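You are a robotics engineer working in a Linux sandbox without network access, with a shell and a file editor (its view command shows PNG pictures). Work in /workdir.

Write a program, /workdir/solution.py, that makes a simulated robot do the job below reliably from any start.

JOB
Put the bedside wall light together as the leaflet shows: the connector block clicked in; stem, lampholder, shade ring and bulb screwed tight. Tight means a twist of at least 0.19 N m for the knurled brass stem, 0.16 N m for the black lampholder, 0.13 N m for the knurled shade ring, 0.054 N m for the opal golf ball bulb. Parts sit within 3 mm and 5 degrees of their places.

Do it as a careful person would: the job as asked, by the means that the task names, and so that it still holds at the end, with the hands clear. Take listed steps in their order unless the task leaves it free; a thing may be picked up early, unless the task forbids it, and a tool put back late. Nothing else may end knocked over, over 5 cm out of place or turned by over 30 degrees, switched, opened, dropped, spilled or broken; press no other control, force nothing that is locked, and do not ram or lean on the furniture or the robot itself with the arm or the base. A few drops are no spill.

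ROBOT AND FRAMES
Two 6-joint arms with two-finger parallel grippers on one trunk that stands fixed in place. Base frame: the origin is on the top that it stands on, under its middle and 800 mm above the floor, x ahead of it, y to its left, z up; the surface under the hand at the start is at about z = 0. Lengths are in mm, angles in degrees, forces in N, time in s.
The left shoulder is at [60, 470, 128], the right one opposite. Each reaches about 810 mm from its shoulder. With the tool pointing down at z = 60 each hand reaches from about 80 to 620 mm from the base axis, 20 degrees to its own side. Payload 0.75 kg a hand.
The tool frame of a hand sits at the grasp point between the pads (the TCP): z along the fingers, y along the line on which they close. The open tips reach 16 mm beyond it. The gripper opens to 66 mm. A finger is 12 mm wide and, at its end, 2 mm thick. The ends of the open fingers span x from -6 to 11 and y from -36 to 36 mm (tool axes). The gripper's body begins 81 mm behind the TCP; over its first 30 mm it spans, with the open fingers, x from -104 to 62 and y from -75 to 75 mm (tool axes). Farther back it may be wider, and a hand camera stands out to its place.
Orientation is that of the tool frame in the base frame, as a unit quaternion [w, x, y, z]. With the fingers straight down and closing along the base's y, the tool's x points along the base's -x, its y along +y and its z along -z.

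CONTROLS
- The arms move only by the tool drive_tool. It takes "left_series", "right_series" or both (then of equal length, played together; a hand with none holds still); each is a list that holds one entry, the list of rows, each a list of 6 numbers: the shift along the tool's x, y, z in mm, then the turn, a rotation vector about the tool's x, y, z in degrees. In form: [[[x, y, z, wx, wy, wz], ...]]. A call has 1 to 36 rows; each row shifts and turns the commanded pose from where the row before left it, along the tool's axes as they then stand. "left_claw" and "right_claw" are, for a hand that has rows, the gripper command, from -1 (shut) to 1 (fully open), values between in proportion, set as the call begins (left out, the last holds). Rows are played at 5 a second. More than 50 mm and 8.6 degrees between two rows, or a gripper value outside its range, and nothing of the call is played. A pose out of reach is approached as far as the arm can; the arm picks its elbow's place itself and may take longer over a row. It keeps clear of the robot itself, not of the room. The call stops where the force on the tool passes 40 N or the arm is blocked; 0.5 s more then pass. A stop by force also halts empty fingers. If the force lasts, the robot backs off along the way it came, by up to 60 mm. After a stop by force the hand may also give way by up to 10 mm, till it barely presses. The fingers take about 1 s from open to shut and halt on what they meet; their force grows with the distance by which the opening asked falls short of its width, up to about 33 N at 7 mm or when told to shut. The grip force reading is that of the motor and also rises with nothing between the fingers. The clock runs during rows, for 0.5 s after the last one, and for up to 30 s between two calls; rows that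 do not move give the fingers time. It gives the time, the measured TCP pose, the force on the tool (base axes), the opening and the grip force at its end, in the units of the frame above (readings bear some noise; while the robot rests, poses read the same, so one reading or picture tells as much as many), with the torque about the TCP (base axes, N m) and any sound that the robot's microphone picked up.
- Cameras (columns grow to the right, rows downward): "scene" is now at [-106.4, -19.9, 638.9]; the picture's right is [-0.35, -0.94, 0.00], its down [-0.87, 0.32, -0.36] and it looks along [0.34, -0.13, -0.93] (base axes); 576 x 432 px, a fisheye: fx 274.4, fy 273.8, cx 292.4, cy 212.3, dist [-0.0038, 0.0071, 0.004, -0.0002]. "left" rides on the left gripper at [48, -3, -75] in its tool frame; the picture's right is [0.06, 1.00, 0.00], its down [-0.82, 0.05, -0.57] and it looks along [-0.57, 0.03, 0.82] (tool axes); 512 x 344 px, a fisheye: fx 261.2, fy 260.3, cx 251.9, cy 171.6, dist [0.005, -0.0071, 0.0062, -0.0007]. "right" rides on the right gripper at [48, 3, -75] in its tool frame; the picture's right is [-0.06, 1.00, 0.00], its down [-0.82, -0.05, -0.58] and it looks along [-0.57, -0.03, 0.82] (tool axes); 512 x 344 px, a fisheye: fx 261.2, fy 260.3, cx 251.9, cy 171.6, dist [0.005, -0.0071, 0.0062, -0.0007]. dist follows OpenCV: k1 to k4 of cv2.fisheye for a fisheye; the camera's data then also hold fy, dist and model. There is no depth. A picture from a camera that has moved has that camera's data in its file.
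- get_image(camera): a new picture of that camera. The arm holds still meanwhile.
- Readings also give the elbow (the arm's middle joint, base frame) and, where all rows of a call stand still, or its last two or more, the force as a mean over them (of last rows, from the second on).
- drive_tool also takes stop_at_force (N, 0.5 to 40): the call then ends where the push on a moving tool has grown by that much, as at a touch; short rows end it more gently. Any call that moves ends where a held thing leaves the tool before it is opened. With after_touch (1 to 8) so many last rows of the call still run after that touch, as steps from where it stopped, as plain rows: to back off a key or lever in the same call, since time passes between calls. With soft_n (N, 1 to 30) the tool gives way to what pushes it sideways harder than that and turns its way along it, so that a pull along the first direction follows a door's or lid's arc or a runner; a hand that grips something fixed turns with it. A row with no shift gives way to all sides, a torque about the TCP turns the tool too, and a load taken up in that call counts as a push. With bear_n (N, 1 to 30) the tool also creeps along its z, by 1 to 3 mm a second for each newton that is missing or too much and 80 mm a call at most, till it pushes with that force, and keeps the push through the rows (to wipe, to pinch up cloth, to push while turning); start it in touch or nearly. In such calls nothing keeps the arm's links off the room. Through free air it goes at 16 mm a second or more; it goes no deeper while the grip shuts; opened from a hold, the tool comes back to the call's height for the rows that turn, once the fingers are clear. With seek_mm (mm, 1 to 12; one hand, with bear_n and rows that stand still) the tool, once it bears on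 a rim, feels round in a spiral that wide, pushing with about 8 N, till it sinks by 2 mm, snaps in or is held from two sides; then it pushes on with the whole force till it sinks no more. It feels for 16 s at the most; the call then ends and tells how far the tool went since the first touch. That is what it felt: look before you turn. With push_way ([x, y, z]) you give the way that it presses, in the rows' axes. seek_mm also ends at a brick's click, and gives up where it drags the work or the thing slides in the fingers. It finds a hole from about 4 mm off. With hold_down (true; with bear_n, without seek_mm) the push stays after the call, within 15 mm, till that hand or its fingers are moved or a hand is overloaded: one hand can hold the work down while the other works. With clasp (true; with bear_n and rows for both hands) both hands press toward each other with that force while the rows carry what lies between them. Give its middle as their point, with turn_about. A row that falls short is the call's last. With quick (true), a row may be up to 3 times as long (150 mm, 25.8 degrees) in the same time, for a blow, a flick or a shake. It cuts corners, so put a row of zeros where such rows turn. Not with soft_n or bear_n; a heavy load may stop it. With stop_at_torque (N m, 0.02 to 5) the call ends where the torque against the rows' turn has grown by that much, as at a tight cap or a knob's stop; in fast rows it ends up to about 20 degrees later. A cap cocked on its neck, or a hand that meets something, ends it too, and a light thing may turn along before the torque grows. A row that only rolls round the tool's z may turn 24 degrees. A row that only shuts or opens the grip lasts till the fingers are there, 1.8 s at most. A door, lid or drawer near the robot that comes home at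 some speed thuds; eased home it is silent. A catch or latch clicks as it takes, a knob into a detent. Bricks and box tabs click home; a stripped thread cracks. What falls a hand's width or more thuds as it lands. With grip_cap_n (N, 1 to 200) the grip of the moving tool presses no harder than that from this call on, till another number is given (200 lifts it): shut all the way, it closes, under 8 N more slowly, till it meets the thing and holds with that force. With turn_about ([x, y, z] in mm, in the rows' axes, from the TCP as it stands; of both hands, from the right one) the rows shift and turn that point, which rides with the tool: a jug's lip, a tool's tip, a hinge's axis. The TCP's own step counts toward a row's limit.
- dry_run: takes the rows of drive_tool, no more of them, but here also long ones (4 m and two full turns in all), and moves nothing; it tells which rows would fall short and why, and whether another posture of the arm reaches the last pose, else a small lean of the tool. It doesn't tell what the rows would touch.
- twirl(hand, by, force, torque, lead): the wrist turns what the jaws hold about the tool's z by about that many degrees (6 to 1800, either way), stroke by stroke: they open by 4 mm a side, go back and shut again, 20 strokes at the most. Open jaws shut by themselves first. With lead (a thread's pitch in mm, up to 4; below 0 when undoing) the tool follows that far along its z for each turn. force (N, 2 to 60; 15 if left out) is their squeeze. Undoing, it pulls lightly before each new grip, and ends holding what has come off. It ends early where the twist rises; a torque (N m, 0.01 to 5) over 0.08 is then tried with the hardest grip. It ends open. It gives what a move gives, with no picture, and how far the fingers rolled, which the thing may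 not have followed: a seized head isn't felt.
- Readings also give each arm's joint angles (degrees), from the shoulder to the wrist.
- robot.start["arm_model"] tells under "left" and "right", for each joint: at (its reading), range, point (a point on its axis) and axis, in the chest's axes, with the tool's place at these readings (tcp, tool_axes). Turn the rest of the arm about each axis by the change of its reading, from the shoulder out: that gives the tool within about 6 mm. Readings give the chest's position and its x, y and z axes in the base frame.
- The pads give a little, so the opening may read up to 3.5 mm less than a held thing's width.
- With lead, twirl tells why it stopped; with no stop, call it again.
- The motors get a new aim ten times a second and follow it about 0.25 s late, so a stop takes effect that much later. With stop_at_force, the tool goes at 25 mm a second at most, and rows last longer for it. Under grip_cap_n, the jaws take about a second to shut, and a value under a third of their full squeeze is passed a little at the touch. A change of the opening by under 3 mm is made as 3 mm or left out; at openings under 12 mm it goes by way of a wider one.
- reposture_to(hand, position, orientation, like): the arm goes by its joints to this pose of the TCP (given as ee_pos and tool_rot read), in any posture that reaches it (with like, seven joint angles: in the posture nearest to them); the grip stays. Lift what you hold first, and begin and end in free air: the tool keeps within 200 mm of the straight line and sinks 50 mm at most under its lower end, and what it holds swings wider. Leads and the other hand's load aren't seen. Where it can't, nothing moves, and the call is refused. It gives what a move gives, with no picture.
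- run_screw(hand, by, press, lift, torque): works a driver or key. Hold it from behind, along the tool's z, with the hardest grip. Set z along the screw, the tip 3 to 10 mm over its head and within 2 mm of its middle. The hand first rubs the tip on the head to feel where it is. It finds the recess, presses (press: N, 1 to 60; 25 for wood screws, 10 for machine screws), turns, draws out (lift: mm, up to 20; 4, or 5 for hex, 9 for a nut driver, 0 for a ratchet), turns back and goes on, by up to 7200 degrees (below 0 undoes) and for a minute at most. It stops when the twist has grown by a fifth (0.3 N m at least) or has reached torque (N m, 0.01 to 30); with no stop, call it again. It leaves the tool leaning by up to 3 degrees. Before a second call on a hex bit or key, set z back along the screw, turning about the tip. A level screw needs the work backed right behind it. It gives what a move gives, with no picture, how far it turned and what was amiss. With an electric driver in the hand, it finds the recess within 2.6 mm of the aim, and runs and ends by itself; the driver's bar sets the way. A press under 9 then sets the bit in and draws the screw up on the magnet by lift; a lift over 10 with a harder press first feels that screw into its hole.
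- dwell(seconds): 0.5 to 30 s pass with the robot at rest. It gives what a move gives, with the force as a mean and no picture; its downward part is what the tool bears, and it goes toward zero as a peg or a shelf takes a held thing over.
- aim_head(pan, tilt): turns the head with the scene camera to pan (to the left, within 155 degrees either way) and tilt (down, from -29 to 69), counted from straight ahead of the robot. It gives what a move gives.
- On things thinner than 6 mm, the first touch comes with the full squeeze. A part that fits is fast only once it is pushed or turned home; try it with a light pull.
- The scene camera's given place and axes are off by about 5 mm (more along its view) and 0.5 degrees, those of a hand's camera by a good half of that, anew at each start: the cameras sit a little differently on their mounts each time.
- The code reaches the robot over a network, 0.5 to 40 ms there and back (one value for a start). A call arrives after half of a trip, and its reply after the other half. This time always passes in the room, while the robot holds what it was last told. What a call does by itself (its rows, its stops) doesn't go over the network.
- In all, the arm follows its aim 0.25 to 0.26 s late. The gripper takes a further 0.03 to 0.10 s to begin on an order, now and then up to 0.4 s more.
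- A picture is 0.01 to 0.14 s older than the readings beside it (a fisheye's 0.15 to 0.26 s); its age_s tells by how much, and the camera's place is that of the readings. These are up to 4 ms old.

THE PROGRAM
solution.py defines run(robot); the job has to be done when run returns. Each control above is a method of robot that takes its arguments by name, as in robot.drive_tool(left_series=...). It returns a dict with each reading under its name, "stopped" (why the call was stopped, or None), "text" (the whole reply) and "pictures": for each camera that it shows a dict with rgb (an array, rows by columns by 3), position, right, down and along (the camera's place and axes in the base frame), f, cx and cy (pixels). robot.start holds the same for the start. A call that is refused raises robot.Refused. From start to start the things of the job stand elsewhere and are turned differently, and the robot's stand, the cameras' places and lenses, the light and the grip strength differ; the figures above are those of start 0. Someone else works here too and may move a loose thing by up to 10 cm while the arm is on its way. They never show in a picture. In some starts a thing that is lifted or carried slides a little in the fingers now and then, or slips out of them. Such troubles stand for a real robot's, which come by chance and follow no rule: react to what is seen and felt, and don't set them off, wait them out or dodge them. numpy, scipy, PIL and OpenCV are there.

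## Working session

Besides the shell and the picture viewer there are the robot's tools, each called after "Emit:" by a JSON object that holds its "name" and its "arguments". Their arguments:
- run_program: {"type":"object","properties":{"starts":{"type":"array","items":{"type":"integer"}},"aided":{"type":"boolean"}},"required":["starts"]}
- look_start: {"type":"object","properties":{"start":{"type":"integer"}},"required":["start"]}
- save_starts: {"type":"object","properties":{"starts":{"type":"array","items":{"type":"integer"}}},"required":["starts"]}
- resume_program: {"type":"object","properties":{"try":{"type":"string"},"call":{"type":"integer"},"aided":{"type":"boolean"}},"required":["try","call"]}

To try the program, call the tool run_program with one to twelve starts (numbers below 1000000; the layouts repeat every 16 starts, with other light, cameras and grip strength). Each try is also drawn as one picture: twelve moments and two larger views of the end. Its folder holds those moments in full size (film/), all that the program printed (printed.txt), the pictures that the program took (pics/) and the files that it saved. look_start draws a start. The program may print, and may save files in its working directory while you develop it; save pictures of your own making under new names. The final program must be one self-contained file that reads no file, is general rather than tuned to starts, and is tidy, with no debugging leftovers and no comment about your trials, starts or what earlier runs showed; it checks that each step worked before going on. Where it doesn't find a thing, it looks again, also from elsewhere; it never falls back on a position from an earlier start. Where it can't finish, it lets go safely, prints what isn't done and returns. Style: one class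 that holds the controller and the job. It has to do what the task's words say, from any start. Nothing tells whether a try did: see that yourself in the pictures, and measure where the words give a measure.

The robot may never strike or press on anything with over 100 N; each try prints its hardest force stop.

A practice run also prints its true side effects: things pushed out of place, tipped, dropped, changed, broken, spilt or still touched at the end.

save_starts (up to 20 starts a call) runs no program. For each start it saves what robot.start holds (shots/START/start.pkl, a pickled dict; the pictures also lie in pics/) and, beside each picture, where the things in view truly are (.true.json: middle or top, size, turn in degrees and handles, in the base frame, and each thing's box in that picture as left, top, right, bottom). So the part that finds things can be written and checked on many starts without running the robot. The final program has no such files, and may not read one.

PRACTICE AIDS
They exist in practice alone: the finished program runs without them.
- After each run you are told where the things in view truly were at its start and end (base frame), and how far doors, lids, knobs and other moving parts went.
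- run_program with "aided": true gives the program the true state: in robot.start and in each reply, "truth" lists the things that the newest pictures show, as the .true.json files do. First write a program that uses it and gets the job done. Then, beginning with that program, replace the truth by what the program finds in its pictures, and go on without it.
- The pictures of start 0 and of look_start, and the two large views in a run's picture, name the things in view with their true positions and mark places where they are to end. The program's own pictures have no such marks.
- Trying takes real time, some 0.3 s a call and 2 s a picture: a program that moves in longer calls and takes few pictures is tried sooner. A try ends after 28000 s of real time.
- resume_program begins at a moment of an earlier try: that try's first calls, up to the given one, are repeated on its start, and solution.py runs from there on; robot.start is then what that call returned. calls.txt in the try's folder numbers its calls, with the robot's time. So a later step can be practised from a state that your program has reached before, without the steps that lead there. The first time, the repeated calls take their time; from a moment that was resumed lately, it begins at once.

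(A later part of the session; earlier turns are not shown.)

```bash
cd /workdir; cat src/o_handle.py; cat src/n_look.py
```

```text
    # ------------------------------------------------------------ planning

    def best_spin(self, move, part, T, rise):
        """How awkward it is at best to have the hand on the part at T, and the part's pose spun to suit."""
        arm, choices, best = move.arm, [], (np.inf, None)
        for spin in part.spins:
            tool, path = T @ spin @ move.hold.tool, []
            steps = (tool, tool @ shift(z=-BACK), shift(z=rise) @ tool, tool @ shift(z=-BACK / 2))
            for step in steps if tool[2, 2] < .1 and abs(tool[2, 1]) < .6 else ():
                q = motor_angles(arm, step)
                if slack(arm, q) < 1 or abs(q[3]) > 100 or abs(q[5]) > 165 or path and np.abs(q - path[0]).max() > 40:
                    break
                path.append(q)
            if len(path) == len(steps):
                cramped = max(0, 15 - min(slack(arm, q) for q in path))
                cost = cramped / 4 + abs(path[0][3]) / 45 + abs(path[0][5]) / 120 + 6 * abs(tool[2, 1])
                choices.append((cost, len(choices), path, T @ spin))
        hand, bodies = hand_balls(move.opening), self.obstacles(arm, part)
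        tips = np.r_[np.linalg.norm(hand[:, :3], axis=1) < move.opening / 2 + 18, np.zeros(10, bool)]
        for cost, _, path, spun in sorted(choices):
            if cost < best[0]:
                balls = np.array([arm_balls(arm, q, hand) for q in path])
                near, far = gap(np.vstack(balls[:, tips]), bodies, 8), gap(np.vstack(balls[:, ~tips]), bodies, 20)
                if near > 1 and far > 3:
                    best = min(best, (cost + (8 - near) / 4 + (20 - far) / 6, spun), key=lambda b: b[0])
        return best

    def moves(self, holds, gape=GAPE):
        return [Record(arm=arm, hold=hold, opening=min(hold.width + gape, 66), cost=hold.cost, poses=[])
                for arm, hold in product(self.arms, holds)]

    def narrow(self, moves, part, T, rise=LIFT):
        """Those of the moves, best first, whose hold also serves with the part at T."""
        kept = []
        for move in moves:
            cost, spun = self.best_spin(move, part, T, rise)
            if spun is not None:
                kept.append(altered(move, cost=move.cost + cost, poses=move.poses + [spun]))
        return sorted(kept, key=lambda move: move.cost)

    def free_places(self, part, rests):
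        """Poses on the board with room round them, the nearest to the lamp's near side first."""
        bodies = self.bodies(part) + [(BENCH[1:] + FIXTURES, np.eye(4))]
        places = sorted(product((-105, -85, -50, 0, 50, 90), range(-300, 301, 25)),
                        key=lambda p: np.hypot(p[0] + 105, .6 * (p[1] - self.arms[0].base[1, 3])))
        for (x, y), rest in product(places, rests):
            for yaw in (90, 0, 180, 270) if any(rest) else (90,):
                T = resting(part, rest, yaw, x, y, MAT_TOP)
                balls = move_balls(T, part.balls)
                if on_board(*balls[:, :2].T, 12).all() and gap(balls, bodies) > 20:
                    yield T

    def choose_move(self, part):
        """The next move for a part: onto the lamp, or else to a place from where that can be done."""
        fitters = self.narrow(self.moves(part.holds), part, part.seat, part.entry + HOVER)
        demand(fitters, 'no hand can bring it to its seat')
        for move in self.narrow(fitters, part, part.pose)[:1]:
            return altered(move, start=move.poses[1], end=move.poses[0], final=True)
        lying = [rest for rest in part.rests + part.odd if any(rest) and 180 not in rest][:1]
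        for gape in (GAPE, GAPE / 2):
            takers, found = self.narrow(self.moves(part.holds + part.spare, gape), part, part.pose)[:8], []
            for rests, ready in ((part.rests[:1], True), (lying, False)) if takers else ():
                for T in islice(self.free_places(part, rests), 60):
                    later = self.narrow(fitters[:4], part, T) if ready else fitters
                    found += [altered(move, cost=move.cost + later[0].cost)
                              for move in (self.narrow(takers, part, T)[:1] if later else ())]
                    if len(found) >= 6:
                        break
                if found:
                    move = min(found, key=lambda move: move.cost)
                    return altered(move, start=move.poses[0], end=move.poses[1], final=False)
        raise RuntimeError('no hand can take it from where it lies')

    # ------------------------------------------------------------ handling

    def holding(self, arm):
        return -4 < arm.opening - arm.width < 2 and arm.opening > .8

    def check_hold(self, arm, moved=True):
        if not self.holding(arm):
            arm.held = None
            raise RuntimeError('it slipped out of the fingers')
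        demand(moved, 'the hand met something')

    def confirm(self, arm, part, start):
        """Checks from close by that the part still lies at start, and gives that pose more exactly."""
        fit = self.fit_part(part, [self.snap(arm)], start, (3, 3, .2, .7, .7, 4), (6, 4, 3, 2))
        moved = np.linalg.norm(fit.x[:3])
        demand((fit.share > .4 or fit.count < 15) and moved < 6 and abs(fit.x[5]) < 8, 'it has been moved')
        part.pose = fit.pose
        return fit.pose, moved

    def pick(self, part, move):
        """Takes the part, lifts it, and measures how it sits in the fingers."""
        arm, hold, start = move.arm, move.hold, move.start
        self.travel(arm, motor_angles(arm, start @ hold.tool @ shift(z=-BACK)))
        start, _ = self.confirm(arm, part, start)
        above = shift(z=-min(BACK, np.ptp(apply(inv(hold.tool), part.skin)[:, 2]), 24))
        for _ in range(4):
            self.settle(arm, start @ hold.tool @ above, 1.2)
            start, moved = self.confirm(arm, part, start)
            if moved < 1.5:
                break
        demand(moved < 1.5, 'it does not lie still')
        tool = start @ hold.tool
        if move.opening < 63:
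            self.spread(arm, move.opening)
        demand(self.slide(arm, shift(z=.7) @ tool, .15), 'the fingers met something')
        demand(np.linalg.norm(self.tool(arm)[:3, 3] - tool[:3, 3]) < 3.5, 'the fingers met something')
        self.settle(arm, tool, .9, 4)
        self.shut(arm, part.squeeze)
        arm.width = hold.width
        demand(self.holding(arm), 'the fingers missed it')
        arm.held, arm.grip = part, inv(self.tool(arm)) @ start
        arm.grip = shift(y=-apply(arm.grip, inv(start)[:3] @ np.r_[tool[:3, 3], 1])[1]) @ arm.grip
        rise = max(LIFT, part.seat[2, 3] + part.entry + HOVER - start[2, 3]) if self.on_lamp(part) else LIFT
        self.check_hold(arm, self.slide(arm, shift(z=rise) @ self.tool(arm), .25))
        self.measure_held(arm)

    def carry(self, arm, T):
        """Brings the held part near a pose, and measures it there."""
        goal = motor_angles(arm, T @ inv(arm.grip))
        demand(slack(arm, goal) > -2, 'it sits badly in the fingers')
        self.park(self.other(arm))
        self.check_hold(arm, self.follow(arm, self.route(arm, goal), .8))
        self.measure_held(arm)

    def hover(self, arm, T, within=.8):
        """Brings the held part's foot exactly to a pose."""
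        self.settle(arm, T @ inv(arm.grip), within, 5, arm.grip[:3, 3])
        self.check_hold(arm)

    def lower(self, arm, T):
        """Lowers the held part toward a pose, and gives the pose that it gets to."""
        self.check_hold(arm, self.slide(arm, T @ inv(arm.grip), .1, free=False, still=2))
        arm.held.pose = self.tool(arm) @ arm.grip
        return arm.held.pose

    def release(self, arm, gape=GAPE):
        """Stops pressing, and opens the fingers."""
        self.follow(arm, [arm.q], free=False)
        self.spread(arm, min(arm.width + gape, 66))
        arm.held = None

    def withdraw(self, arm):
        """Draws the empty hand back along its fingers, or else upward."""
        for goal in (self.tool(arm) @ shift(z=-BACK), shift(z=BACK) @ self.tool(arm)):
            if slack(arm, motor_angles(arm, goal)) > -4:
                self.slide(arm, goal)
                break
        self.spread(arm, 66)

    def put_down(self, arm, T):
        part = arm.held
        self.carry(arm, shift(z=LIFT) @ T)
        self.hover(arm, shift(z=6) @ T, 1.5)
        self.lower(arm, shift(z=-1.5) @ T)
        self.release(arm)
        self.withdraw(arm)
        part.pose, part.leads = pose(np.r_[part.pose[:2, 3], T[2, 3]], T[:3, :3]), None

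    # -------------------------------------------------------------- seeing

    def aim_head(self, pan, tilt):
        self.note(self.robot.aim_head(pan=pan, tilt=tilt))
        self.note(self.robot.dwell(seconds=.5))

    def overview(self):
        """A picture from the head, with the arms out of its way."""
        for arm in self.arms:
            self.park(arm)
        picture = develop(self.robot.get_image(camera='scene')['pictures']['scene'])
        picture.pose = self.arms[0].base @ picture.given
        for arm in self.arms:
            hide_balls(picture, arm_balls(arm, arm.q, hand_balls(66)))
        if self.scenery:
            view = inv(picture.pose)
            others = [(solids, view @ T) for solids, T in self.bodies()]
            fit = fit_edges([(picture, BENCH[:3], lambda x: view @ twist(x), others)], (6, 6, 6, .5, .5, 1), (4, 3, 2, 2))
            picture.pose = inv(twist(fit.x)) @ picture.pose
        return picture

    def snap(self, arm):
        """A picture from a hand, with the place that it was taken from."""
        picture = develop(self.robot.get_image(camera=arm.hand)['pictures'][arm.hand])
        picture.q = backward(arm, picture.given @ inv(arm.mount))
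        hide_fingers(picture, true_mount(arm), arm.opening)
        if arm.held:
            arm.held.pose = true_tool(arm, picture.q) @ arm.grip
        sight_lamp(arm, picture, self.landmarks, self.bodies() + [(FIXTURES, np.eye(4))])
        return picture

    def viewpoint(self, arm, point, distance, yaws=range(-180, 180, 30), tilts=(0, 15, 30, 45), unlike=None,
                  across=False):
        """The handiest free posture in which the hand's camera sees the point past the fingers, or None.

        unlike is the place of an earlier view that this one is to differ from; across asks
        for a low view across the pattress, in which the lamp stands out against the mat.
        """
        toward = heading(apply(arm.base, arm.shoulder) - point)
        hand, bodies, choices = hand_balls(66), self.obstacles(arm), []
        for yaw, tilt, lean in product(yaws, tilts, toward + np.array((0, -30, 30) if across else (0,))):
            T = turn(z=lean) @ turn(y=tilt) @ turn(z=yaw - lean) @ pose(R=DOWN)
            T[:3, 3] = point - apply(T @ arm.mount, distance * unit((0, -.35, 1)))
            q, eye = motor_angles(arm, T), apply(T, arm.mount[:3, 3])
            if slack(arm, q) > 3:
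                alike = 0 if unlike is None else max(0, 45 - angle_between(eye - point, unlike - point))
                awkward = tilt / 12 + abs(q[5] - arm.q[5]) / 70 + abs(q[3]) / 40
                sideways = min(.8, abs(eye[0] - point[0]) / (eye[2] - point[2])) if across else 0
                choices.append((awkward + alike / 4 - 10 * sideways, len(choices), q, eye))
        screens = [body for body in bodies if gap(np.r_[point, 0][None], [body]) > 18 and hasattr(body[0][0], 'edges')]
        for _, _, q, eye in sorted(choices):
            if self.clearance(arm, [q], bodies, hand) > 15 \
                    and in_sight(point[None] - eye, [(solids, shift(*-eye) @ T) for solids, T in screens])[0]:
                return q
        return None

    def look_at(self, point, distance, arm=None, **options):
        """A picture of a point from the given arm, or else from the nearest one that can take it."""
        nearest = sorted(self.arms, key=lambda a: np.linalg.norm(apply(a.base, a.shoulder) - point) + 120 * a.parked)
        for scale, arm in product((1, 1.25, 1.6), [arm] if arm else nearest):
            q = self.viewpoint(arm, np.array(point, float), scale * distance, **options)
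            if q is not None:
                self.travel(arm, q)
                return self.snap(arm)
        return None

    def find_bench(self):
        """Draws the arms in, and finds the pattress on its board with the head's camera."""
        for arm in self.arms:
            demand(self.follow(arm, [np.r_[arm.q[0], arm.home[1:5], arm.q[5]]], 1.3, opening=66), 'an arm is blocked')
        for pan, tilt in ((0, 60), (-25, 55), (25, 55), (0, 45)):
            self.aim_head(pan, tilt)
            bench = find_pattress(self.overview())
            if bench is not None:
                break
        demand(bench is not None, 'the pattress is nowhere to be seen')
        for arm in self.arms:
            arm.base = inv(bench)
        self.scenery = KEEP_OUT + [(BENCH + FIXTURES, np.eye(4))]

    def learn_arms(self):
        """Looks at the pattress from several sides, which tells how each arm differs from its readings."""
        clips = {-1: [0], 1: [0]}
        for arm in self.arms[::-1]:
            views = [(0, (15, 30, 45)), (-70, (0, 10, 20, 35)), (70, (30, 40)), (140, (10, 25, 40)), (30, (45, 35)),
                     (90, (0, 10, 20, 35)), (-30, (40, 50)), (-110, (20, 35)), (110, (45, 55)), (50, (15, 25))]
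            for yaw, tilts in views:
                picture = self.look_at((0, 0, PLATE_TOP), 190, arm, yaws=[-arm.side * yaw], tilts=tilts)
                for side in clips if picture and len(arm.sightings) > 1 else ():
                    clips[side] += clip_contrast(picture, side)
                if len(arm.sightings) >= 6:
                    break
            demand(len(arm.sightings) >= 4, f'the {arm.hand} hand can not make out the pattress')
        self.block.seat[1, 3] *= max(clips, key=lambda side: np.mean(clips[side]))
        self.landmarks = BENCH[1:]

    def track_lamp(self, arm):
        """Makes sure that the arm has seen the lamp since it was last touched."""
        for yaws in (range(-180, 180, 30), (60, 90, 120), (-60, -90, -120), (-30, 0, 30)):
            if not arm.sighted:
                self.look_at((0, 55 * arm.side, 32), 170, arm, yaws=yaws, tilts=(15, 30, 45, 60))
            if arm.sighted:
                return
            loosen(arm, 2.5)
        raise RuntimeError('the pattress can not be made out')

    def touched(self):
        for arm in self.arms:
            if arm.sightings:
                loosen(arm, 1.5)

    def ground(self, x, y):
        """The height of what a thing at x, y would lie on."""
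        if self.cover.fitted and abs(x) < 28 and abs(y) < 60:
            return COVER_TOP
        return PLATE_TOP if abs(x) < 42 and abs(y) < 77 else MAT_TOP * on_board(x, y)

    def search(self, picture, part, near=None, settled=None):
        """Where a picture seems to show a part; settled are the parts whose poses are to be trusted."""
        settled = [p for p in (self.parts if settled is None else settled) if p is not part and p.pose is not None]
        known = [NIPPLE.skin(1.5)] + [apply(p.pose, p.skin) for p in settled if p.colour is part.colour]
        others = [(p.solids, p.pose) for p in settled] + [([PATTRESS], np.eye(4))]
        return search(picture, part, np.vstack(known), others, self.ground, near)

    def survey(self):
        """Looks where the loose parts lie; one that doesn't show keeps the place where it was last seen."""
        picture, settled = self.overview(), [part for part in self.parts if part.fitted]
        for large in (True, False):
            loose = [part for part in self.parts if not part.fitted and (part.radius > 50) == large]
            finds = [(fit, part) for part in loose for fit in self.search(picture, part, settled=settled)]
            for part in loose:
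                part.leads = []
            for fit, part in sorted(finds, key=lambda find: -find[0].score):
                middle = apply(fit.pose, part.middle)
                if fit.score > .35 and all(np.linalg.norm(middle - apply(p.pose, p.middle)) > 22 for p in settled):
                    part.leads.append(middle)
                    if len(part.leads) == 1 and fit.score > .56:
                        part.pose = fit.pose
                        settled.append(part)

    def fit_part(self, part, pictures, T, spread, reaches=(5, 3, 2, 2)):
        return fit_part(part, pictures, T, spread, self.bodies(part) + [([PATTRESS], np.eye(4))], reaches)

    def locate(self, part, near):
        """Looks for a part near a point from two sides, and measures its pose; tells whether it is there."""
        distance, pictures = 125 + part.radius, []
        for _ in range(4):
            picture = self.look_at(near, distance, unlike=pictures[-1].pose[:3, 3] if pictures else None)
            finds = self.search(picture, part, near) if picture else []
            guesses = [fit.pose for fit in finds[:2] if fit.score > .45]
            if part.pose is not None and picture and np.linalg.norm(apply(part.pose, part.middle) - near) < 20:
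                guesses += [fit.pose for fit in [self.fit_part(part, [picture], part.pose, LOOSELY)] if fit.share > .5]
            if not guesses:
                return False
            pictures, near = pictures[-1:] + [picture], apply(guesses[0], part.middle)
            fit = max((self.fit_part(part, pictures, T, LOOSELY) for T in guesses), key=lambda f: f.share)
            part.pose, near = fit.pose, apply(fit.pose, part.middle) if fit.share > .55 else near
            if len(pictures) == 2 and fit.share > .55:
                part.pose = self.steadied(part, fit.pose)
                self.measure_neighbours(part, pictures)
                return True
        return False

    def steadied(self, part, T):
        """A measured pose, made exact where the part stands on the board."""
        if tilt_of(T) < 4 and abs(T[2, 3] - MAT_TOP) < 2.5 and on_board(*T[:2, 3], 8):
            middle = apply(T, part.middle)
            return pose((*middle[:2], (T[2, 3] + MAT_TOP) / 2), swing(T[:3, 2], UP) @ T[:3, :3])
        return squared(part, T)

    def measure_neighbours(self, part, pictures):
        for other in self.parts:
            if other is not part and not other.fitted and other.pose is not None \
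                    and np.linalg.norm(other.pose[:3, 3] - part.pose[:3, 3]) < part.radius + other.radius + 50:
                fit = self.fit_part(other, pictures, other.pose, (4, 4, 2, 3, 3, 8), (6, 4, 3, 2))
                if fit.share > .55 and fit.support > 25:
                    other.pose = fit.pose

    def find(self, part):
        """Finds a part: where it was left, else where the head sees it, else by going over the bench."""
        if part.leads is None and self.locate(part, apply(part.pose, part.middle)):
            return
        self.survey()
        places = part.leads[:3] + ([] if part.pose is None else [apply(part.pose, part.middle)])
        for i, near in enumerate(places):
            if all(np.linalg.norm(near - earlier) > 40 for earlier in places[:i]) and self.locate(part, near):
                return
        part.pose = None
        for y, x in product((-470, -320, -160, 0, 160, 310), (70, -90)):
            picture = self.look_at((x, y, 20), 250)
            for fit in self.search(picture, part)[:2] if picture else ():
                if fit.score > .5 and self.locate(part, apply(fit.pose, part.middle)):
                    return
        raise RuntimeError('it is nowhere to be seen')

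    def measure_held(self, arm):
        """Finds how the held part sits in the fingers."""
        part, picture = arm.held, self.snap(arm)
        picture = altered(picture, pose=true_mount(arm))
        fit = fit_part(part, [picture], arm.grip, (.8, .3, .15, .4, 1., .5), (), (3, 2, 2))
        if fit.share < .8:
            slid = max((fit_part(part, [picture], nudged(part, arm.grip, np.array([x, 0, z, 0, turned, 0])),
                                 (3, .5, 3, 1, 6, 1), (), (7, 5, 3, 2, 2))
                        for x, z, turned in ((0, 0, 0), (0, 5, 0), (4, 0, 0), (-4, 0, 0), (0, 0, 10), (0, 0, -10))),
                       key=lambda f: f.support)
            if slid.share > fit.share + .15 and slid.support > fit.support + 4:
                fit = slid
        demand(fit.share > .25 or fit.count < 12, 'it has slid in the fingers')
        arm.grip = fit.pose
        part.pose = self.tool(arm) @ arm.grip
        return fit
```

```bash
cd /workdir; cat src/c_arm.py src/d_shapes.py
```

```text
# -------------------------------------------------------------------- arms

JOINTS = [0, 1, 3, 4, 5, 6]

# What the readings of an arm leave out: its joints' offsets, its camera's place on the
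# hand, its base's place at the bench, and the flex of its shoulder and elbow.
FAULTS = np.array([.5, .5, .8, 2.5, 2.5, 4., 3., 3., 3., .3, .3, .3, 8., 8., 3., .4, .4, 1., .5, .7])

# The joints' stiffness in N m per degree.
STIFFNESS = np.array([.7, 3.6, 3.6, .18, .55, .11])


def read_pose(reading, hand):
    w, x, y, z = reading[hand + '_tool_rot']
    return pose(reading[hand + '_ee_pos'], Rotation.from_quat([x, y, z, w]).as_matrix())


def make_arm(start, hand):
    """The measures of an arm: a waist, a shoulder, an elbow and a wrist of three joints."""
    model = start['arm_model'][hand]
    at, points = np.array(model['at'])[JOINTS], np.array(model['point'])[JOINTS]
    upper = points[2] - points[1]
    sense = np.sign(model['axis'][0][2])
    outward = rot((0, 0, sense * at[0]))[:, 0]
    tool = read_pose(start, hand)
    arm = Record(hand=hand, side=np.sign(points[1, 1]), sense=sense, limits=np.array(model['range'])[JOINTS],
                 shoulder=points[1] + start['chest position'], upper=np.linalg.norm(upper),
                 crank=np.degrees(np.arctan2(upper @ outward, upper[2])) - at[1],
                 fore=np.linalg.norm(points[4] - points[2]), length=np.linalg.norm(model['tcp'] - points[4]),
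                 mount=inv(tool) @ develop(start['pictures'][hand]).given, base=np.eye(4),
                 faults=0 * FAULTS, doubt=np.diag(FAULTS ** 2), prior=(0 * FAULTS, np.diag(FAULTS ** -2)),
                 command=np.array(start[hand + '_joint angles'])[JOINTS], sightings=[], sighted=False,
                 parked=False, held=None, grip=None, width=0.)
    arm.home = backward(arm, pose((0, 280 * arm.side, 235), rot((0, 0, -107 * arm.side)) @ DOWN))
    return arm


def forward(arm, q):
    """The tool's pose at these joint angles, and the places of the elbow and the wrist."""
    waist = rot((0, 0, arm.sense * q[0]))
    elbow = arm.shoulder + arm.upper * waist @ rot((0, q[1] + arm.crank, 0))[:, 2]
    fore = waist @ rot((0, q[1] + q[2], 0))
    wrist = elbow + arm.fore * fore[:, 2]
    R = fore @ rot((0, 0, arm.sense * q[3])) @ rot((0, q[4], 0)) @ rot((0, 0, arm.sense * q[5]))
    return pose(wrist + arm.length * R[:, 2], R), elbow, wrist


def backward(arm, T):
    """The joint angles for a pose of the tool, elbow up; the arm stretches toward what it can't reach."""
    wrist = T[:3, 3] - arm.length * T[:3, 2] - arm.shoulder
    span = np.linalg.norm(wrist)
    bend = np.arccos(np.clip((span ** 2 - arm.upper ** 2 - arm.fore ** 2) / (2 * arm.upper * arm.fore), -1, 1))
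    lean = np.arctan2(np.hypot(wrist[0], wrist[1]), wrist[2])
    lean -= np.arctan2(arm.fore * np.sin(bend), arm.upper + arm.fore * np.cos(bend))
    R = (rot((0, 0, heading(wrist))) @ rot((0, np.degrees(lean + bend), 0))).T @ T[:3, :3]
    return np.array([arm.sense * heading(wrist), np.degrees(lean) - arm.crank, np.degrees(bend) + arm.crank,
                     arm.sense * heading(R[:, 2]), np.degrees(np.arccos(np.clip(R[2, 2], -1, 1))),
                     arm.sense * heading((-R[2, 0], R[2, 1]))])


def slack(arm, q):
    """By how many degrees a posture keeps off the joints' limits and the arm's singular postures."""
    return min(np.min(q - arm.limits[:, 0]), np.min(arm.limits[:, 1] - q), q[2] - 24, q[4] - 14, 150 - q[2])


def joint_slopes(arm, q):
    T = inv(forward(arm, q)[0])
    return np.array([untwist(T @ forward(arm, q + d)[0]) for d in .01 * np.eye(6)]).T * 100


def read_joints(arm, reading):
    """The joint angles, from both of the rounded readings that tell them."""
    q = np.array(reading[arm.hand + '_joint angles'])[JOINTS]
    weights = np.array([8, 8, 8, 15, 15, 15])
    A = np.vstack([joint_slopes(arm, q) * weights[:, None], 20 * np.eye(6)])
    miss = untwist(inv(forward(arm, q)[0]) @ read_pose(reading, arm.hand))
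    return q + np.linalg.lstsq(A, np.r_[miss * weights, np.zeros(6)], rcond=None)[0]


def burden(arm, q):
    """The weight's torque on the shoulder and on the elbow, each about 1 with the arm well out."""
    upper, fore = np.sin(np.radians([q[1] + arm.crank, q[1] + q[2]]))
    return .75 * upper + .48 * fore, fore


def joint_faults(arm, q, faults):
    return faults[:6] + np.r_[0, faults[18:] * (np.array(burden(arm, q)) - .9), 0, 0, 0]


def true_base(arm, faults):
    return twist(faults[12:18]) @ arm.base


def true_tool(arm, q, faults=None):
    """Where the tool truly is, in the bench's frame, when the motors read q."""
    faults = arm.faults if faults is None else faults
    return true_base(arm, faults) @ forward(arm, q + joint_faults(arm, q, faults))[0]


def true_mount(arm, faults=None):
    return arm.mount @ twist((arm.faults if faults is None else faults)[6:12])


def motor_angles(arm, T):
    """What the motors read when the tool truly is at T in the bench's frame."""
    q = backward(arm, inv(true_base(arm, arm.faults)) @ T)
    return q - joint_faults(arm, q, arm.faults)


def camera_slopes(arm, q):
    """The hand camera's pose, and how it changes with each of the arm's faults."""
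    poses = [true_tool(arm, q, f) @ true_mount(arm, f)
             for f in arm.faults + np.vstack([0 * FAULTS, .01 * np.eye(len(FAULTS))])]
    change = inv(poses[0]) @ np.array(poses[1:])
    return poses[0], 100 * np.vstack([change[:, :3, 3].T, np.degrees(change[:, [2, 0, 1], [1, 2, 0]]).T])


def calibrate(arm):
    """Fits the arm's faults to what its pictures have shown of the lamp."""
    for _ in range(2):
        normal, pull = arm.prior[1], arm.prior[1] @ arm.prior[0]
        for sighting in arm.sightings:
            camera, slopes = camera_slopes(arm, sighting.q)
            normal = normal + slopes.T @ sighting.weight @ slopes
            pull = pull + slopes.T @ sighting.weight @ (untwist(inv(camera) @ sighting.camera) + slopes @ arm.faults)
        arm.doubt = np.linalg.inv(normal)
        arm.faults = arm.doubt @ pull


def loosen(arm, by):
    """Allows for the lamp having been pushed by some millimetres since the arm last saw it."""
    play = np.zeros(len(FAULTS))
    play[[12, 13, 17]] = by, by, .4 * by
    arm.doubt = arm.doubt + np.diag(play ** 2)
    arm.prior, arm.sightings, arm.sighted = (arm.faults, np.linalg.inv(arm.doubt)), [], False


def blurred(weight, scatter):
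    """The weight of a measurement that has this scatter besides."""
    return np.linalg.solve(np.eye(6) + weight * np.square(scatter), weight)


def lag(arm, q, ways):
    """By how much each joint trails its command when it has last turned these ways."""
    shoulder, elbow = burden(arm, q)
    sag = np.array([0, 1.2 * shoulder, .25 * elbow, 0, 0, 0])
    friction = np.array([.18, .45 + .6 * abs(shoulder), .35, .15, .15, .2])
    return sag - friction * ways


def play_of(arm, q, command):
    """How hard each joint is pulled against its friction, from -1 to 1."""
    rest = lag(arm, q, 0)
    return np.clip((q - command - rest) / (lag(arm, q, 1) - rest), -1, 1)


def paced(arm, path, speed, ease=True):
    """Joint angles for each row along a path; at speed 1 a row is 30 mm or 5.4 degrees long."""
    fine = [path[0]]
    for a, b in zip(path, path[1:]):
        fine += list(np.linspace(a, b, int(np.abs(b - a).max() / 2) + 2)[1:])
    tools = [forward(arm, q)[0] for q in fine]
    steps = np.array([untwist(inv(a) @ b) for a, b in zip(tools, tools[1:])])
    lengths = np.max([np.linalg.norm(steps[:, :3], axis=1) / 30, np.linalg.norm(steps[:, 3:], axis=1) / 5.4,
                      np.abs(np.diff(fine, axis=0)).max(1) / 7], axis=0)
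    run = np.r_[0, np.cumsum(lengths / speed + 1e-9)]
    rows = np.ones(int(run[-1]) + 1)
    if ease and run[-1] > .3:
        rows = np.r_[.4, np.ones(int(run[-1])), .5, .2]
    at = np.cumsum(rows) / rows.sum() * run[-1]
    return list(np.array([np.interp(at, run, column) for column in np.transpose(fine)]).T)


def line(arm, a, b):
    """Joint angles along the straight way between two true poses of the tool."""
    change = untwist(inv(a) @ b)
    count = int(max(np.linalg.norm(change[:3]) / 12, np.linalg.norm(change[3:]) / 5)) + 1
    return [motor_angles(arm, a @ twist(change * (i + 1) / count)) for i in range(count)]


# ------------------------------------------------------------------- bench

# The bench's frame has its origin on the table under the middle of the pattress.
MAT_TOP, PLATE_TOP, NIPPLE_TOP, COVER_TOP = 12., 32.1, 67.5, 56.
BOARD = box((-140, -360, 0), (140, 360, MAT_TOP), MAT, step=10)
PATTRESS = box((-45.5, -80.5, MAT_TOP), (45.5, 80.5, 32), OAK, fillet=6.5)
PLATE = box((-23.5, -54.9, 31.5), (23.5, 54.9, PLATE_TOP), STEEL, step=3)
NIPPLE = lathed([(0, 32), (4.3, 32), (4.3, 51), (4.75, 51.5), (4.75, NIPPLE_TOP), (0, NIPPLE_TOP)], BRASS, step=2)
BENCH = [BOARD, PATTRESS, PLATE, NIPPLE]
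CLIPS = (20.5, 47.9)
DOWN = np.diag([-1., 1., -1.])

# The corner blocks round the pattress, and the wooden stand for the bulb.
FIXTURES = [box((x, y, MAT_TOP), (x + 37, y + 37, 23)) for x in (-56, 19) for y in (-91, 54)]
FIXTURES.append(box((37, -343, MAT_TOP), (63, -317, 28), fillet=5))


# ------------------------------------------------------------------- parts

# A colour has the look of its outline, and limits: sums that it keeps positive, with weights
# for the brightness, the redness and the yellowness beyond the mat's, and a constant.
BRASSY = Record(look=BRASS, limits=[(0, -9, 10, -1.2), (0, 15, 0, -.6)])
INKY = Record(look=BLACK, limits=[(-5, 0, 0, -2), (0, 0, -10, 2), (0, 16, 0, .8)])
MILKY = Record(look=WHITE, limits=[(8, -22, 0, -.7), (6, 0, 0, -.6), (0, 40, 0, -1)])
RUDDY = Record(look=ORANGE, limits=[(4, 16, -4.8, -4.1)])


def pinches(width, heights, tilts, spin=0., point=(2, 0, 10), cost=0.):
    """Holds across a part's middle: from above at tilt 0, else tilted about the line of the jaws.

    The point of the tool's frame comes to lie on the part's axis at each of the heights.
    """
    return [Record(tool=shift(z=height) @ turn(z=spin) @ turn(y=tilt) @ pose(R=DOWN) @ inv(pose(point)),
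                   width=width, tilt=abs(tilt), cost=cost + abs(tilt) / 15 + rank + (tilt < 0))
            for rank, height in enumerate(heights) for tilt in sorted({t * way for t in tilts for way in (-1, 1)})]


def endwise(length):
    """Holds on the two ends of a round part."""
    return [Record(tool=shift(z=length / 2) @ turn(x=side) @ shift(-2, 0, -10), width=length, tilt=90, cost=10)
            for side in (-90, 90)]


def make_part(name, colour, solids, seat, entry, holds, rests, odd=(), thread=None, spare=(), spins=24, squeeze=200):
    """A part's own frame has its origin in the middle of its foot, and z upward when it is fitted.

    entry is how far above its seat it first meets the lamp. Its holds serve to fit it, and
    the spare ones only to move it about. It mostly lies in its rests, seldom in the odd ones.
    """
    skin = np.vstack([solid.skin(max(1.1, solids[0].radius / 32)) for solid in solids])
    coarse = np.vstack([solid.skin(11) for solid in solids])
    middle = UP * skin[:, 2].max() / 2
    return Record(name=name, colour=colour, solids=solids, seat=seat, entry=entry, holds=holds, rests=rests,
                  odd=list(odd), thread=thread, spare=list(spare), squeeze=squeeze, round=spins > 2,
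                  spins=[turn(z=360 * i / spins) for i in range(spins)], skin=skin, middle=middle,
                  radius=np.linalg.norm(skin - middle, axis=1).max(), balls=np.c_[coarse, np.zeros(len(coarse))],
                  pose=None, leads=[], secured=False, fitted=False)


def make_thread(pitch, tight, width, height, squeeze, depth=10):
    """A thread, the twist at which it is tight, and the hold along its axis that turns it."""
    return Record(pitch=pitch, tight=tight, squeeze=squeeze, hold=pinches(width, [height], [0], point=(0, 0, depth))[0])


def make_parts():
    """The parts in the leaflet's order."""
    level, steep, over = (0, 15, 30, 45, 60), (15, 30, 40, 50, 60, 70), (90, 105, 120, 135, 150)
    arc = np.radians(np.arange(-15, 90, 15))
    globe = [(0, 19), (7.2, 19), (11, 24), (13.6, 30), (15.9, 36), (19.2, 42),
             *zip(22.6 * np.cos(arc), 54 + 22.6 * np.sin(arc)), (0, 76.6)]
    rim = [Record(tool=shift(61, 0, 20.5) @ turn(y=tilt) @ turn(z=side) @ pose(R=DOWN) @ shift(-3, 0, -14),
                  width=3, tilt=tilt, cost=(60 - tilt) / 2) for tilt in (58, 55, 52) for side in (-90, 90)]
    stem, holder = make_thread(1.5, .19, 24.5, 24, 15), make_thread(1.5, .16, 27, 36, 14)
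    ring, bulb = make_thread(3, .13, 43, 12, 8), make_thread(2.8, .054, 45, 54, 4, depth=4)
    levers = [box((x - 2.2, -7.1, 13.4), (x + 2.2, 7.1, 14.1), LEVER, step=2.5) for x in (-7, 0, 7)]
    return [
        make_part('connector block', RUDDY, [box((-12, -9, 0), (12, 9, 13.7), ORANGE, step=2)] + levers,
                  shift(0, np.mean(CLIPS), PLATE_TOP) @ turn(z=90), 4, pinches(18, (10.5, 12), level[:3]),
                  [(0, 0)], [(90, 0), (0, 90), (180, 0)], spins=2,
                  spare=pinches(18, (10,), (45, 60)) + pinches(24, (11,), level, 90)
                  + pinches(18, (7,), (60,) + over, point=(2, 0, 13), cost=2)
                  + pinches(24, (7,), (60,) + over, 90, point=(2, 0, 13), cost=2)),
        make_part('brass cover', BRASSY,
                  [box((-59.8, -28, 0), (59.8, 28, 26), BRASS),
                   lathed([(0, 25), (5.2, 25), (5.2, 26), (0, 26)], step=2, rims={2: (HOLE, HOLE)})],
                  shift(z=COVER_TOP - 26) @ turn(z=90), 12.5, pinches(56, (16,), level), [(0, 0)], spins=2),
        make_part('stem', BRASSY,
                  [lathed([(0, 0), (12.1, 0), (12.1, 39.5), (4.15, 39.5), (4.15, 55), (0, 55)], BRASS, step=2,
                          rims={2: (BRASS, CREASE), 4: (BRASS, CREASE)})],
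                  shift(z=COVER_TOP), 11.5, [stem.hold], [(0, 0), (0, 90)], [], stem,
                  pinches(24.5, (24,), steep) + pinches(24.5, (20, 30, 10), over[:2], cost=2) + endwise(55)),
        make_part('cup', BRASSY,
                  [lathed([(5.8, .5), (21.7, .5), (21.7, 16), (18.9, 16), (18.9, 3), (5.8, 3)], BRASS, step=2,
                          rims={3: (CREASE, CREASE)})],
                  shift(z=96), 15, pinches(44, (10.5, 12.5), level), [(0, 0)], [(0, 180), (0, 90)],
                  spare=pinches(44, (6,), over) + endwise(16)),
        make_part('lampholder', INKY,
                  [lathed([(0, 0), (14.5, 0), (14.5, 17.8), (19.5, 17.8), (19.5, 21.1), (13.3, 21.1), (13.3, 50),
                           (0, 50)], BLACK, step=2)],
                  shift(z=99), 12, [holder.hold], [(0, 0), (0, 102)], [(0, 75), (0, 180)], holder,
                  pinches(27, (34, 38), steep) + pinches(39, (19.5,), (50, 60, 70) + over, cost=4) + endwise(50)),
        make_part('shade', MILKY,
                  [lathed([(15.4, 0), (24, 0), (70, 23), (68.1, 24.5), (24, 2), (15.4, 2)],
                          rims={3: (WHITE, WHITE), 5: (WHITE, WHITE)})],
                  shift(z=120), 29, rim, [(0, 0)]),
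        make_part('shade ring', INKY,
                  [lathed([(14.4, 1), (21.6, 1), (21.6, 12.9), (14.4, 12.9)], BLACK, step=2, rims={3: (BLACK, CREASE)})],
                  shift(z=122), 27, [ring.hold], [(0, 0), (0, 30)], [(0, 90)], ring,
                  pinches(43, (10, 12), level) + endwise(13)),
        make_part('bulb', MILKY,
                  [lathed(globe, WHITE, step=2), lathed([(0, 0), (3.3, 0), (6.3, 3), (6.3, 19), (0, 19)], METAL, step=2)],
                  shift(z=131), 18, [bulb.hold] + pinches(45, (54,), (15, 30, 45, 55, 65, 75, 85), point=(2, 0, 5)),
                  [(0, 73), (0, 60), (0, 92)], [], bulb, pinches(45, (54,), over[:2], point=(2, 0, 5)), squeeze=20)]


def resting(part, rest, yaw, x, y, ground):
    """The part's pose when it lies in one of its rests with its middle over x, y."""
    T = shift(x, y) @ turn(z=yaw) @ turn(*rest) @ shift(*-part.middle)
    return shift(z=ground - np.min(part.skin @ T[2, :3]) - T[2, 3]) @ T


def nudged(part, T, x):
    """The pose T, shifted and turned about the part's middle along the outer frame's axes."""
    middle = apply(T, part.middle)
    return pose(middle + x[:3], rot(x[3:6])) @ shift(*-middle) @ T


def squared(part, T):
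    """The same pose of a round part, spun so that its y lies level."""
    return T @ turn(z=heading(-T[2, :2])) if part.round and abs(T[2, 2]) < .995 else T


def tilt_of(T):
    return angle_between(T[:3, 2], UP)
```

```bash
cd /workdir; cat dev/l.sh dev/devbase.py b.sh; grep -n "stem\|stroke" runs/017_start0/log.txt | head -40
```

```text
#!/bin/bash
# l.sh RUN FROM TO : log lines between call numbers, without the noise
awk -v a=${2:-0} -v b=${3:-99999} '$1+0>=a && $1+0<=b && $1 ~ /^[0-9]+$/' /workdir/runs/$1*/log.txt | grep -v -E "${X:-snap|- park|track_lamp|> (pick|install|find|locate|insert)|< (find|pick|install|insert|put_down|screw|fit)|- (withdraw|survey|release)}" | sed -E 's/ +/ /g; s/\[ /[/g' | cut -c1-${W:-190}


import pickle, time, traceback, base64, zlib, sys
np.set_printoptions(precision=1, suppress=True, linewidth=250, floatmode='fixed')
CHECKPOINT = None
class Spy:
    def __init__(s, robot):
        s.r = robot; s.start = robot.start; s.Refused = robot.Refused; s.calls = []; s.truth = {}; s.fresh = set(); s.see(robot.start); s.base = 0; s.dev = None
    def see(s, r):
        t = r.get('truth') or []
        t = t['things'] if isinstance(t, dict) else t
        if t and r.get('pictures'): s.fresh = {x['name'] for x in t}
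        for x in t: s.truth[x['name']] = x
    def __getattr__(s, name):
        def call(**k):
            try: r = getattr(s.r, name)(**k)
            except s.Refused as e:
                s.dev.say('REFUSED', name, e); s.calls.append((name, k, {'refused': str(e)})); raise
            s.see(r)
            if name == 'get_image': s.last = r['pictures'][k['camera']]
            s.calls.append((name, k, {a: b for a, b in r.items() if a not in ('pictures', 'truth')}))
            if r.get('stopped') or r.get('heard'): s.dev.say('!!', r.get('stopped'), '|', r.get('heard'))
            return r
        return call
    def true(s, word):
        return ([v for k, v in s.truth.items() if k.endswith(word)] + [None])[0]
WORD = {'brass cover': 'cover', 'lampholder': 'black lampholder', 'shade ring': 'ring', 'shade': 'dish shade'}
def brief(v):
    if isinstance(v, np.ndarray) and v.shape == (4, 4): return '<%s t%.1f h%.0f>' % (v[:3, 3], tilt_of(v), heading(v[:3, 2] if 10 < tilt_of(v) < 170 else v[:3, 0]))
    if isinstance(v, Record):
        if hasattr(v, 'side'): return v.hand
        if hasattr(v, 'name'): return v.name
        if hasattr(v, 'share'): return 'fit(%.2f of %d x%s%s)' % (v.share, v.count, v.x[:6], ' score %.2f' % v.score if hasattr(v, 'score') else '')
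        if hasattr(v, 'final'): return 'move(%s tilt %d w %d final %s %s -> %s)' % (v.arm.hand, v.hold.tilt, v.hold.width, v.final, brief(v.start), brief(v.end))
        return 'rec'
    if isinstance(v, (float, np.floating)): return '%.1f' % v
    if isinstance(v, (tuple, list)): return '(' + ','.join(brief(x) for x in v[:4]) + ')'
    return str(v)[:80]
LOGGED = 'find_bench learn_arms track_lamp survey locate find measure_held choose_move confirm pick carry hover lower release withdraw put_down insert press click_in stroke tighten regrip reach_thread screw install inspect recover fit park shut'.split()
LOGGED += [n for n in 'finish examine'.split() if hasattr(Fitter, n)]
class Dev(Fitter):
    def __init__(s, robot):
        s.spy = Spy(robot); s.spy.dev = s; s.pics = []; s.out = open('log.txt', 'w'); s.depth = 0; s.marks = {}; s.t0 = time.process_time()
        if CHECKPOINT:
            c = pickle.loads(zlib.decompress(base64.b64decode(CHECKPOINT))); now = robot.start; s.spy.start = c['start']; Fitter.__init__(s, s.spy); s.spy.base = c['n']; s.spy.truth = dict(c['truth'], **s.spy.truth)
            for a, d in zip(s.arms, c['arms']): vars(a).update(d); a.held = a.held and [p for p in s.parts if p.name == a.held][0]
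            for p, d in zip(s.parts, c['parts']): vars(p).update(d)
            s.parts[0].seat[1, 3] = c['clip']; s.scenery = KEEP_OUT + [(BENCH + FIXTURES, np.eye(4))]; s.landmarks = BENCH[1:]; s.note(now); s.resumed = True
        else: Fitter.__init__(s, s.spy); s.resumed = False
        for name in LOGGED:
            if hasattr(s, name): setattr(s, name, s.wrap(name, getattr(s, name)))
    def n(s): return s.spy.base + len(s.spy.calls)
    fails = 5
    def recover(s, move):
        s.fails -= 1; Fitter.recover(s, move)
        if s.fails <= 0: s.mark('stop'); raise RuntimeError('dev: too many setbacks')
    def say(s, *a): print('%4d %4.0f' % (s.n(), s.reply['time']), ' ' * s.depth + ' '.join(str(x) for x in a), file=s.out, flush=True)
    def mark(s, tag):
        start = dict(s.spy.start); start['pictures'] = {k: dict(v, rgb=v['rgb'][:8, :8]) for k, v in start['pictures'].items()}
        s.marks[s.n()] = dict(tag=tag, n=s.n(), start=start, truth=dict(s.spy.truth), clip=s.parts[0].seat[1, 3],
                              arms=[dict(vars(a), held=a.held and a.held.name) for a in s.arms], parts=[{k: getattr(p, k) for k in ('pose', 'leads', 'fitted', 'secured')} for p in s.parts])
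        s.marks[s.n()] = pickle.loads(pickle.dumps(s.marks[s.n()])); s.say('== MARK', tag)
    def wrap(s, name, f):
        def g(*a, **k):
            if name == 'park' and a[0].parked: return f(*a, **k)
            if name in ('find', 'inspect'): s.mark(name + ' ' + a[0].name)
            big = name in ('find_bench learn_arms locate find pick put_down insert click_in screw install inspect recover fit reach_thread track_lamp'.split())
            if big: s.say('>', name, *[brief(x) for x in a])
            s.depth += 1; t = time.process_time()
            try: r = f(*a, **k)
            except RuntimeError as e:
                s.depth -= 1
                if not hasattr(e, 'told'): e.told = 1; s.say('XX', name, e, *[s.state(x) for x in a if hasattr(x, 'side')])
                raise
            s.depth -= 1; extra = [s.state(x) for x in a if hasattr(x, 'side')] if name not in ('park', 'track_lamp') else []
            if name in ('locate', 'inspect', 'confirm', 'regrip'): extra += [s.versus(x) for x in a if hasattr(x, 'name')]
            if name == 'measure_held': extra = [s.versus(a[0].held), 'grip', brief(a[0].grip)]
            if name == 'survey': extra = ['\n' + ' ' * 14 + s.versus(p) + ' leads %d' % len(p.leads or ()) for p in s.parts if not p.fitted]
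            if name == 'learn_arms': extra = ['\n   %s %d %s' % (x.hand, len(x.sightings), x.faults) for x in s.arms] + ['clip', s.parts[0].seat[1, 3]]
            if name == 'find_bench': extra = [brief(inv(s.arms[0].base))]
            t = time.process_time() - t
            s.say('<' if big else '-', name, '' if r is None else brief(r), *extra, 'cpu %.0f' % t if t > 3 else ''); return r
        return g
    def bench(s):
        t = s.spy.true('pattress')
        return t and shift(*t['centre'][:2]) @ turn(z=wrap(t['yaw'] + 90, 180))
    def true(s, part):
        t = s.spy.true(WORD.get(part.name, part.name))
        return t and s.bench() is not None and (apply(inv(s.bench()), t['centre']), t['yaw'], t['tilt'], t['name'] in s.spy.fresh)
    def versus(s, part):
        t = s.true(part)
        if part.pose is None: return '%s: unknown; true %s' % (part.name, t and t[0])
        m = apply(part.pose, part.middle); text = '%s: mine %s t%.1f' % (part.name, m, tilt_of(part.pose))
        return text + (' ERR%s %s t%d y%d' % ('' if t[3] else '(stale)', m - t[0], t[2], t[1]) if t else '')
    def state(s, arm):
        T = s.tool(arm); extra = ''
        if arm.held: H = T @ arm.grip; extra = ' foot %s t%.1f' % (H[:3, 3], tilt_of(H))
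        return '[%s %s t%.0f r%.0f%s o%.1f F%s tw%.2f]' % (arm.hand[0], T[:3, 3], 180 - tilt_of(T), arm.sense * arm.q[5], extra, arm.opening, arm.force, arm.twist)
    def keep(s, p, arm):
        s.pics.append(Record(png=cv2.imencode('.png', s.spy.last['rgb'])[1], data={k: v for k, v in s.spy.last.items() if k != 'rgb'}, n=s.n(), hand=arm.hand if arm else 'scene', pose=p.pose,
                             hidden=cv2.imencode('.png', p.hidden)[1], poses={x.name: x.pose for x in s.parts}, truth=dict(s.spy.truth), fresh=set(s.spy.fresh), fitted=[x.name for x in s.parts if x.fitted],
                             **(dict(q=p.q, opening=arm.opening, mount=true_mount(arm), held=arm.held and arm.held.name, grip=arm.grip, sighted=arm.sighted, sightings=len(arm.sightings)) if arm else {})))
    def snap(s, arm):
        k = len(arm.sightings); p = Fitter.snap(s, arm); s.keep(p, arm)
        s.say('. snap', arm.hand, p.pose[:3, 3], 'SIGHT' if len(arm.sightings) > k else '', 'sd', np.round(np.sqrt(np.diag(arm.doubt)[12:14]), 1), arm.faults[12:14], arm.sighted); return p
    def fit_part(s, part, pictures, T, spread, *a):
        f = Fitter.fit_part(s, part, pictures, T, spread, *a)
        if spread[0] <= 2: s.say('  fit', part.name, brief(T), '->', brief(f.pose), '%.2f of %d' % (f.share, f.count))
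        return f
    def roll(s, arm, angle, pace, **k):
        r = Fitter.roll(s, arm, angle, pace, **k)
        if pace < 5: s.say('  roll to %.1f at %.1f tw %.2f' % (angle, arm.sense * arm.q[5], arm.twist))
        return r
    def send(s, arm, *a, **k):
        r = Fitter.send(s, arm, *a, **k)
        if sys._getframe(1).f_code.co_name == 'press': s.say('  push', s.state(arm))
        return r
    def overview(s):
        p = Fitter.overview(s); s.keep(p, None); return p
    def save(s): pickle.dump(dict(pics=s.pics, calls=s.spy.calls, marks=s.marks, base=s.spy.base), open('log.pkl', 'wb'))
    def find_bench(s):
        if not s.resumed: Fitter.find_bench(s)
    def learn_arms(s):
        if not s.resumed: Fitter.learn_arms(s)
    def survey(s):
        if s.resumed and not s.spy.calls and not s.marks: return
        Fitter.survey(s)
    def fit(s, part):
        if part.fitted: return
        if s.parts.index(part) >= s.upto: s.mark('stop'); raise RuntimeError('dev stop')
        Fitter.fit(s, part); s.save()
    upto = 99
def run(robot):
    d = Dev(robot)
    try: main(d)
    except Exception: d.say(traceback.format_exc()); print(traceback.format_exc()[-600:])
    d.say('cpu', time.process_time() - d.t0); d.save()
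def main(d): d.work()
#!/bin/bash
# b.sh exp.py -> builds solution.py with the dev helpers and an experiment
cd /workdir; cat src/[a-y]_*.py dev/devbase.py "$@" > solution.py; python3 -m py_compile solution.py
8:              stem: mine [-105.5    8.5   24.1] t90.0 ERR [ 0.5 -1.5 -0.9] t90 y-1 leads 2 
38:              stem: mine [-106.0    8.7   24.1] t90.1 ERR [-0.0 -1.3 -0.9] t90 y-1 leads 2 
92:              stem: mine [-105.7    8.9   24.0] t90.1 ERR [ 0.3 -1.1 -1.0] t90 y-1 leads 2 
141: 106  204 > fit stem
142: 106  204  == MARK find stem
143: 106  204  > find stem
146:              stem: mine [-105.8    8.2   24.1] t90.0 ERR [ 0.2 -2.8 -0.9] t90 y-1 leads 2 
152: 108  209   > locate stem [-105.8    8.2   24.1]
155: 112  225   < locate True stem: mine [-105.9    9.8   24.4] t90.9 ERR [ 0.1 -1.2 -0.6] t90 y-1 
158: 112  225  > pick stem move(left tilt 60 w 24 final False <[-133.3   11.2   24.8] t90.9 h-3> -> <[-105.0  100.0   12.0] t0.0 h-150>)
161: 115  239   - confirm (<[-133.8   10.9   24.7] t90.7 h-3>,0.5) [l [-76.7   8.2  72.2] t31 r-64 o66.0 F[-3.5  7.3 -0.5] tw-0.03] stem: mine [-106.3    9.6   24.3] t90.7 ERR [-0.3 -1.4 -0.7] t90 y-1 
163: 119  243   - confirm (<[-133.4   11.6   24.6] t90.7 h-3>,0.6) [l [-89.9   9.4  52.4] t31 r-63 o66.0 F[  3.7 -10.1  -1.3] tw0.01] stem: mine [-105.9   10.1   24.3] t90.7 ERR [ 0.1 -0.9 -0.7] t90 y-1 
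166: 124  252   - measure_held fit(0.77 of 57 x[ 0.6 -0.0  0.0  0.0 -0.4 -0.0]) stem: mine [-106.5   10.2   51.1] t90.5 ERR [-0.5 -0.8  0.1] t90 y74 grip <[22.4 -0.2 21.7] t120.4 h180> 
170: 127  261    - measure_held fit(0.66 of 59 x[ 0.2  0.0  0.0 -0.1 -0.9  0.2]) stem: mine [-105.1  100.3   71.7] t1.1 ERR [-1.1 -0.7 -0.3] t1 y28 grip <[22.4 -0.1 22.1] t121.4 h180> 
177: 133  272  == MARK find stem
178: 133  272  > find stem
179: 133  272   > locate stem [-105.5   99.6   39.5]
182: 137  279   < locate True stem: mine [-104.0  100.3   39.8] t0.0 ERR [-0.0 -0.7 -0.2] t0 y29 
187: 137  279  > pick stem move(left tilt 0 w 24 final True <[-104.0  100.3   12.3] t0.0 h-75> -> <[ 0.0  0.0 56.0] t0.0 h-75>)
189: 139  283   - confirm (<[-104.2   99.9   12.3] t0.4 h-75>,0.4) [l [-103.1   99.1   93.0] t0 r-6 o66.0 F[-1.4  6.2 -1.5] tw0.02] stem: mine [-104.0   99.8   39.8] t0.4 ERR [ 0.0 -1.2 -0.2] t0 y29 
191: 141  284   - confirm (<[-104.3  100.1   12.4] t0.2 h-75>,0.3) [l [-103.5  100.1   70.7] t0 r-6 o66.0 F[0.2 0.0 3.1] tw-0.00] stem: mine [-104.2  100.1   39.9] t0.2 ERR [-0.2 -0.9 -0.1] t0 y29 
194: 146  293   - measure_held fit(0.70 of 44 x[ 0.4 -0.0 -0.0 -0.1  0.1 -0.0]) stem: mine [-104.6  100.4   66.8] t0.7 ERR [-0.6  0.4  0.8] t1 y28 grip <[-0.2 -0.0 33.5] t179.8 h180> 
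196: 146  293  > install stem move(left tilt 0 w 24 final True <[-104.0  100.3   12.3] t0.0 h-75> -> <[ 0.0  0.0 56.0] t0.0 h-75>)
197: 146  293   > insert left stem <[-0.0  0.0 56.0] t0.0 h93>
199: 149  302     - measure_held fit(0.70 of 44 x[ 0.1 -0.2 -2.1  0.3 -0.5  0.0]) stem: mine [ -0.6   0.1 108.7] t0.3 ERR [ 0.4 -1.9  0.7] t1 y-166 grip <[-0.2 -0.4 36.3] t179.2 h180> 
205: 152  308   > screw left stem
206: 154  314    - stroke False [l [ 1.0  0.2 97.1] t1 r164 o23.9 F[ 1.5 -2.3  6.2] tw-0.01] 
209: 158  320       fit stem <[ 0.0  0.0 61.2] t0.0 h0> -> <[ 0.2 -0.1 60.9] t0.6 h-0> 0.44 of 101
211: 161  326    - regrip  [l [-0.0 -0.6 94.8] t0 r-165 o24.2 F[-3.3  9.8  0.2] tw0.00] stem: mine [ 0.0  0.0 88.7] t0.0 ERR [0.0 0.0 0.7] t0 y-136 
212: 163  332    - stroke True [l [ 0.8 -0.7 92.9] t1 r164 o24.2 F[ 2.1 -5.7  8.6] tw0.08] 
221: 172  344       fit stem <[ 0.0  0.0 59.8] t0.0 h0> -> <[ 0.4  0.0 59.7] t1.3 h-0> 0.51 of 103
223: 177  351    - regrip  [l [-0.3 -1.6 94.9] t1 r-165 o24.2 F[  4.8 -10.8  -0.6] tw0.03] stem: mine [ 0.0  0.0 87.3] t0.0 ERR [0.0 0.0 0.3] t0 y-112 
224: 179  357    - stroke False [l [ 1.3 -2.2 94.5] t1 r164 o23.9 F[ 2.2 -4.4  0.5] tw0.02] 
227: 183  363       fit stem <[ 0.0  0.0 58.4] t0.0 h0> -> <[-0.4 -0.7 55.8] t2.1 h0> 0.57 of 103
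229: 188  370    - regrip  [l [ 0.3 -0.1 92.9] t0 r-165 o24.2 F[ 1.6 -5.3  1.1] tw0.00] stem: mine [ 0.0  0.0 84.6] t0.0 ERR [ 0.0  0.0 -0.4] t0 y-83 
230: 190  376    - stroke False [l [-0.0 -0.2 91.2] t0 r164 o24.2 F[-2.1  2.7  1.5] tw-0.01] 
233: 194  382       fit stem <[ 0.0  0.0 56.0] t0.0 h0> -> <[ 0.1  0.5 54.5] t1.1 h0> 0.57 of 86
235: 198  388    - regrip  [l [ 0.3 -0.8 89.4] t0 r-165 o24.5 F[ 0.2 -0.4  1.9] tw-0.01] stem: mine [ 0.0  0.0 83.5] t0.0 ERR [ 0.0  0.0 -0.5] t0 y-51 
236: 200  394    - stroke False [l [ 1.4 -1.5 86.6] t1 r164 o24.8 F[0.8 2.8 1.5] tw0.07] 
239: 204  400       fit stem <[ 0.0  0.0 56.0] t0.0 h0> -> <[-0.0  0.0 53.7] t1.0 h-0> 0.61 of 88
```

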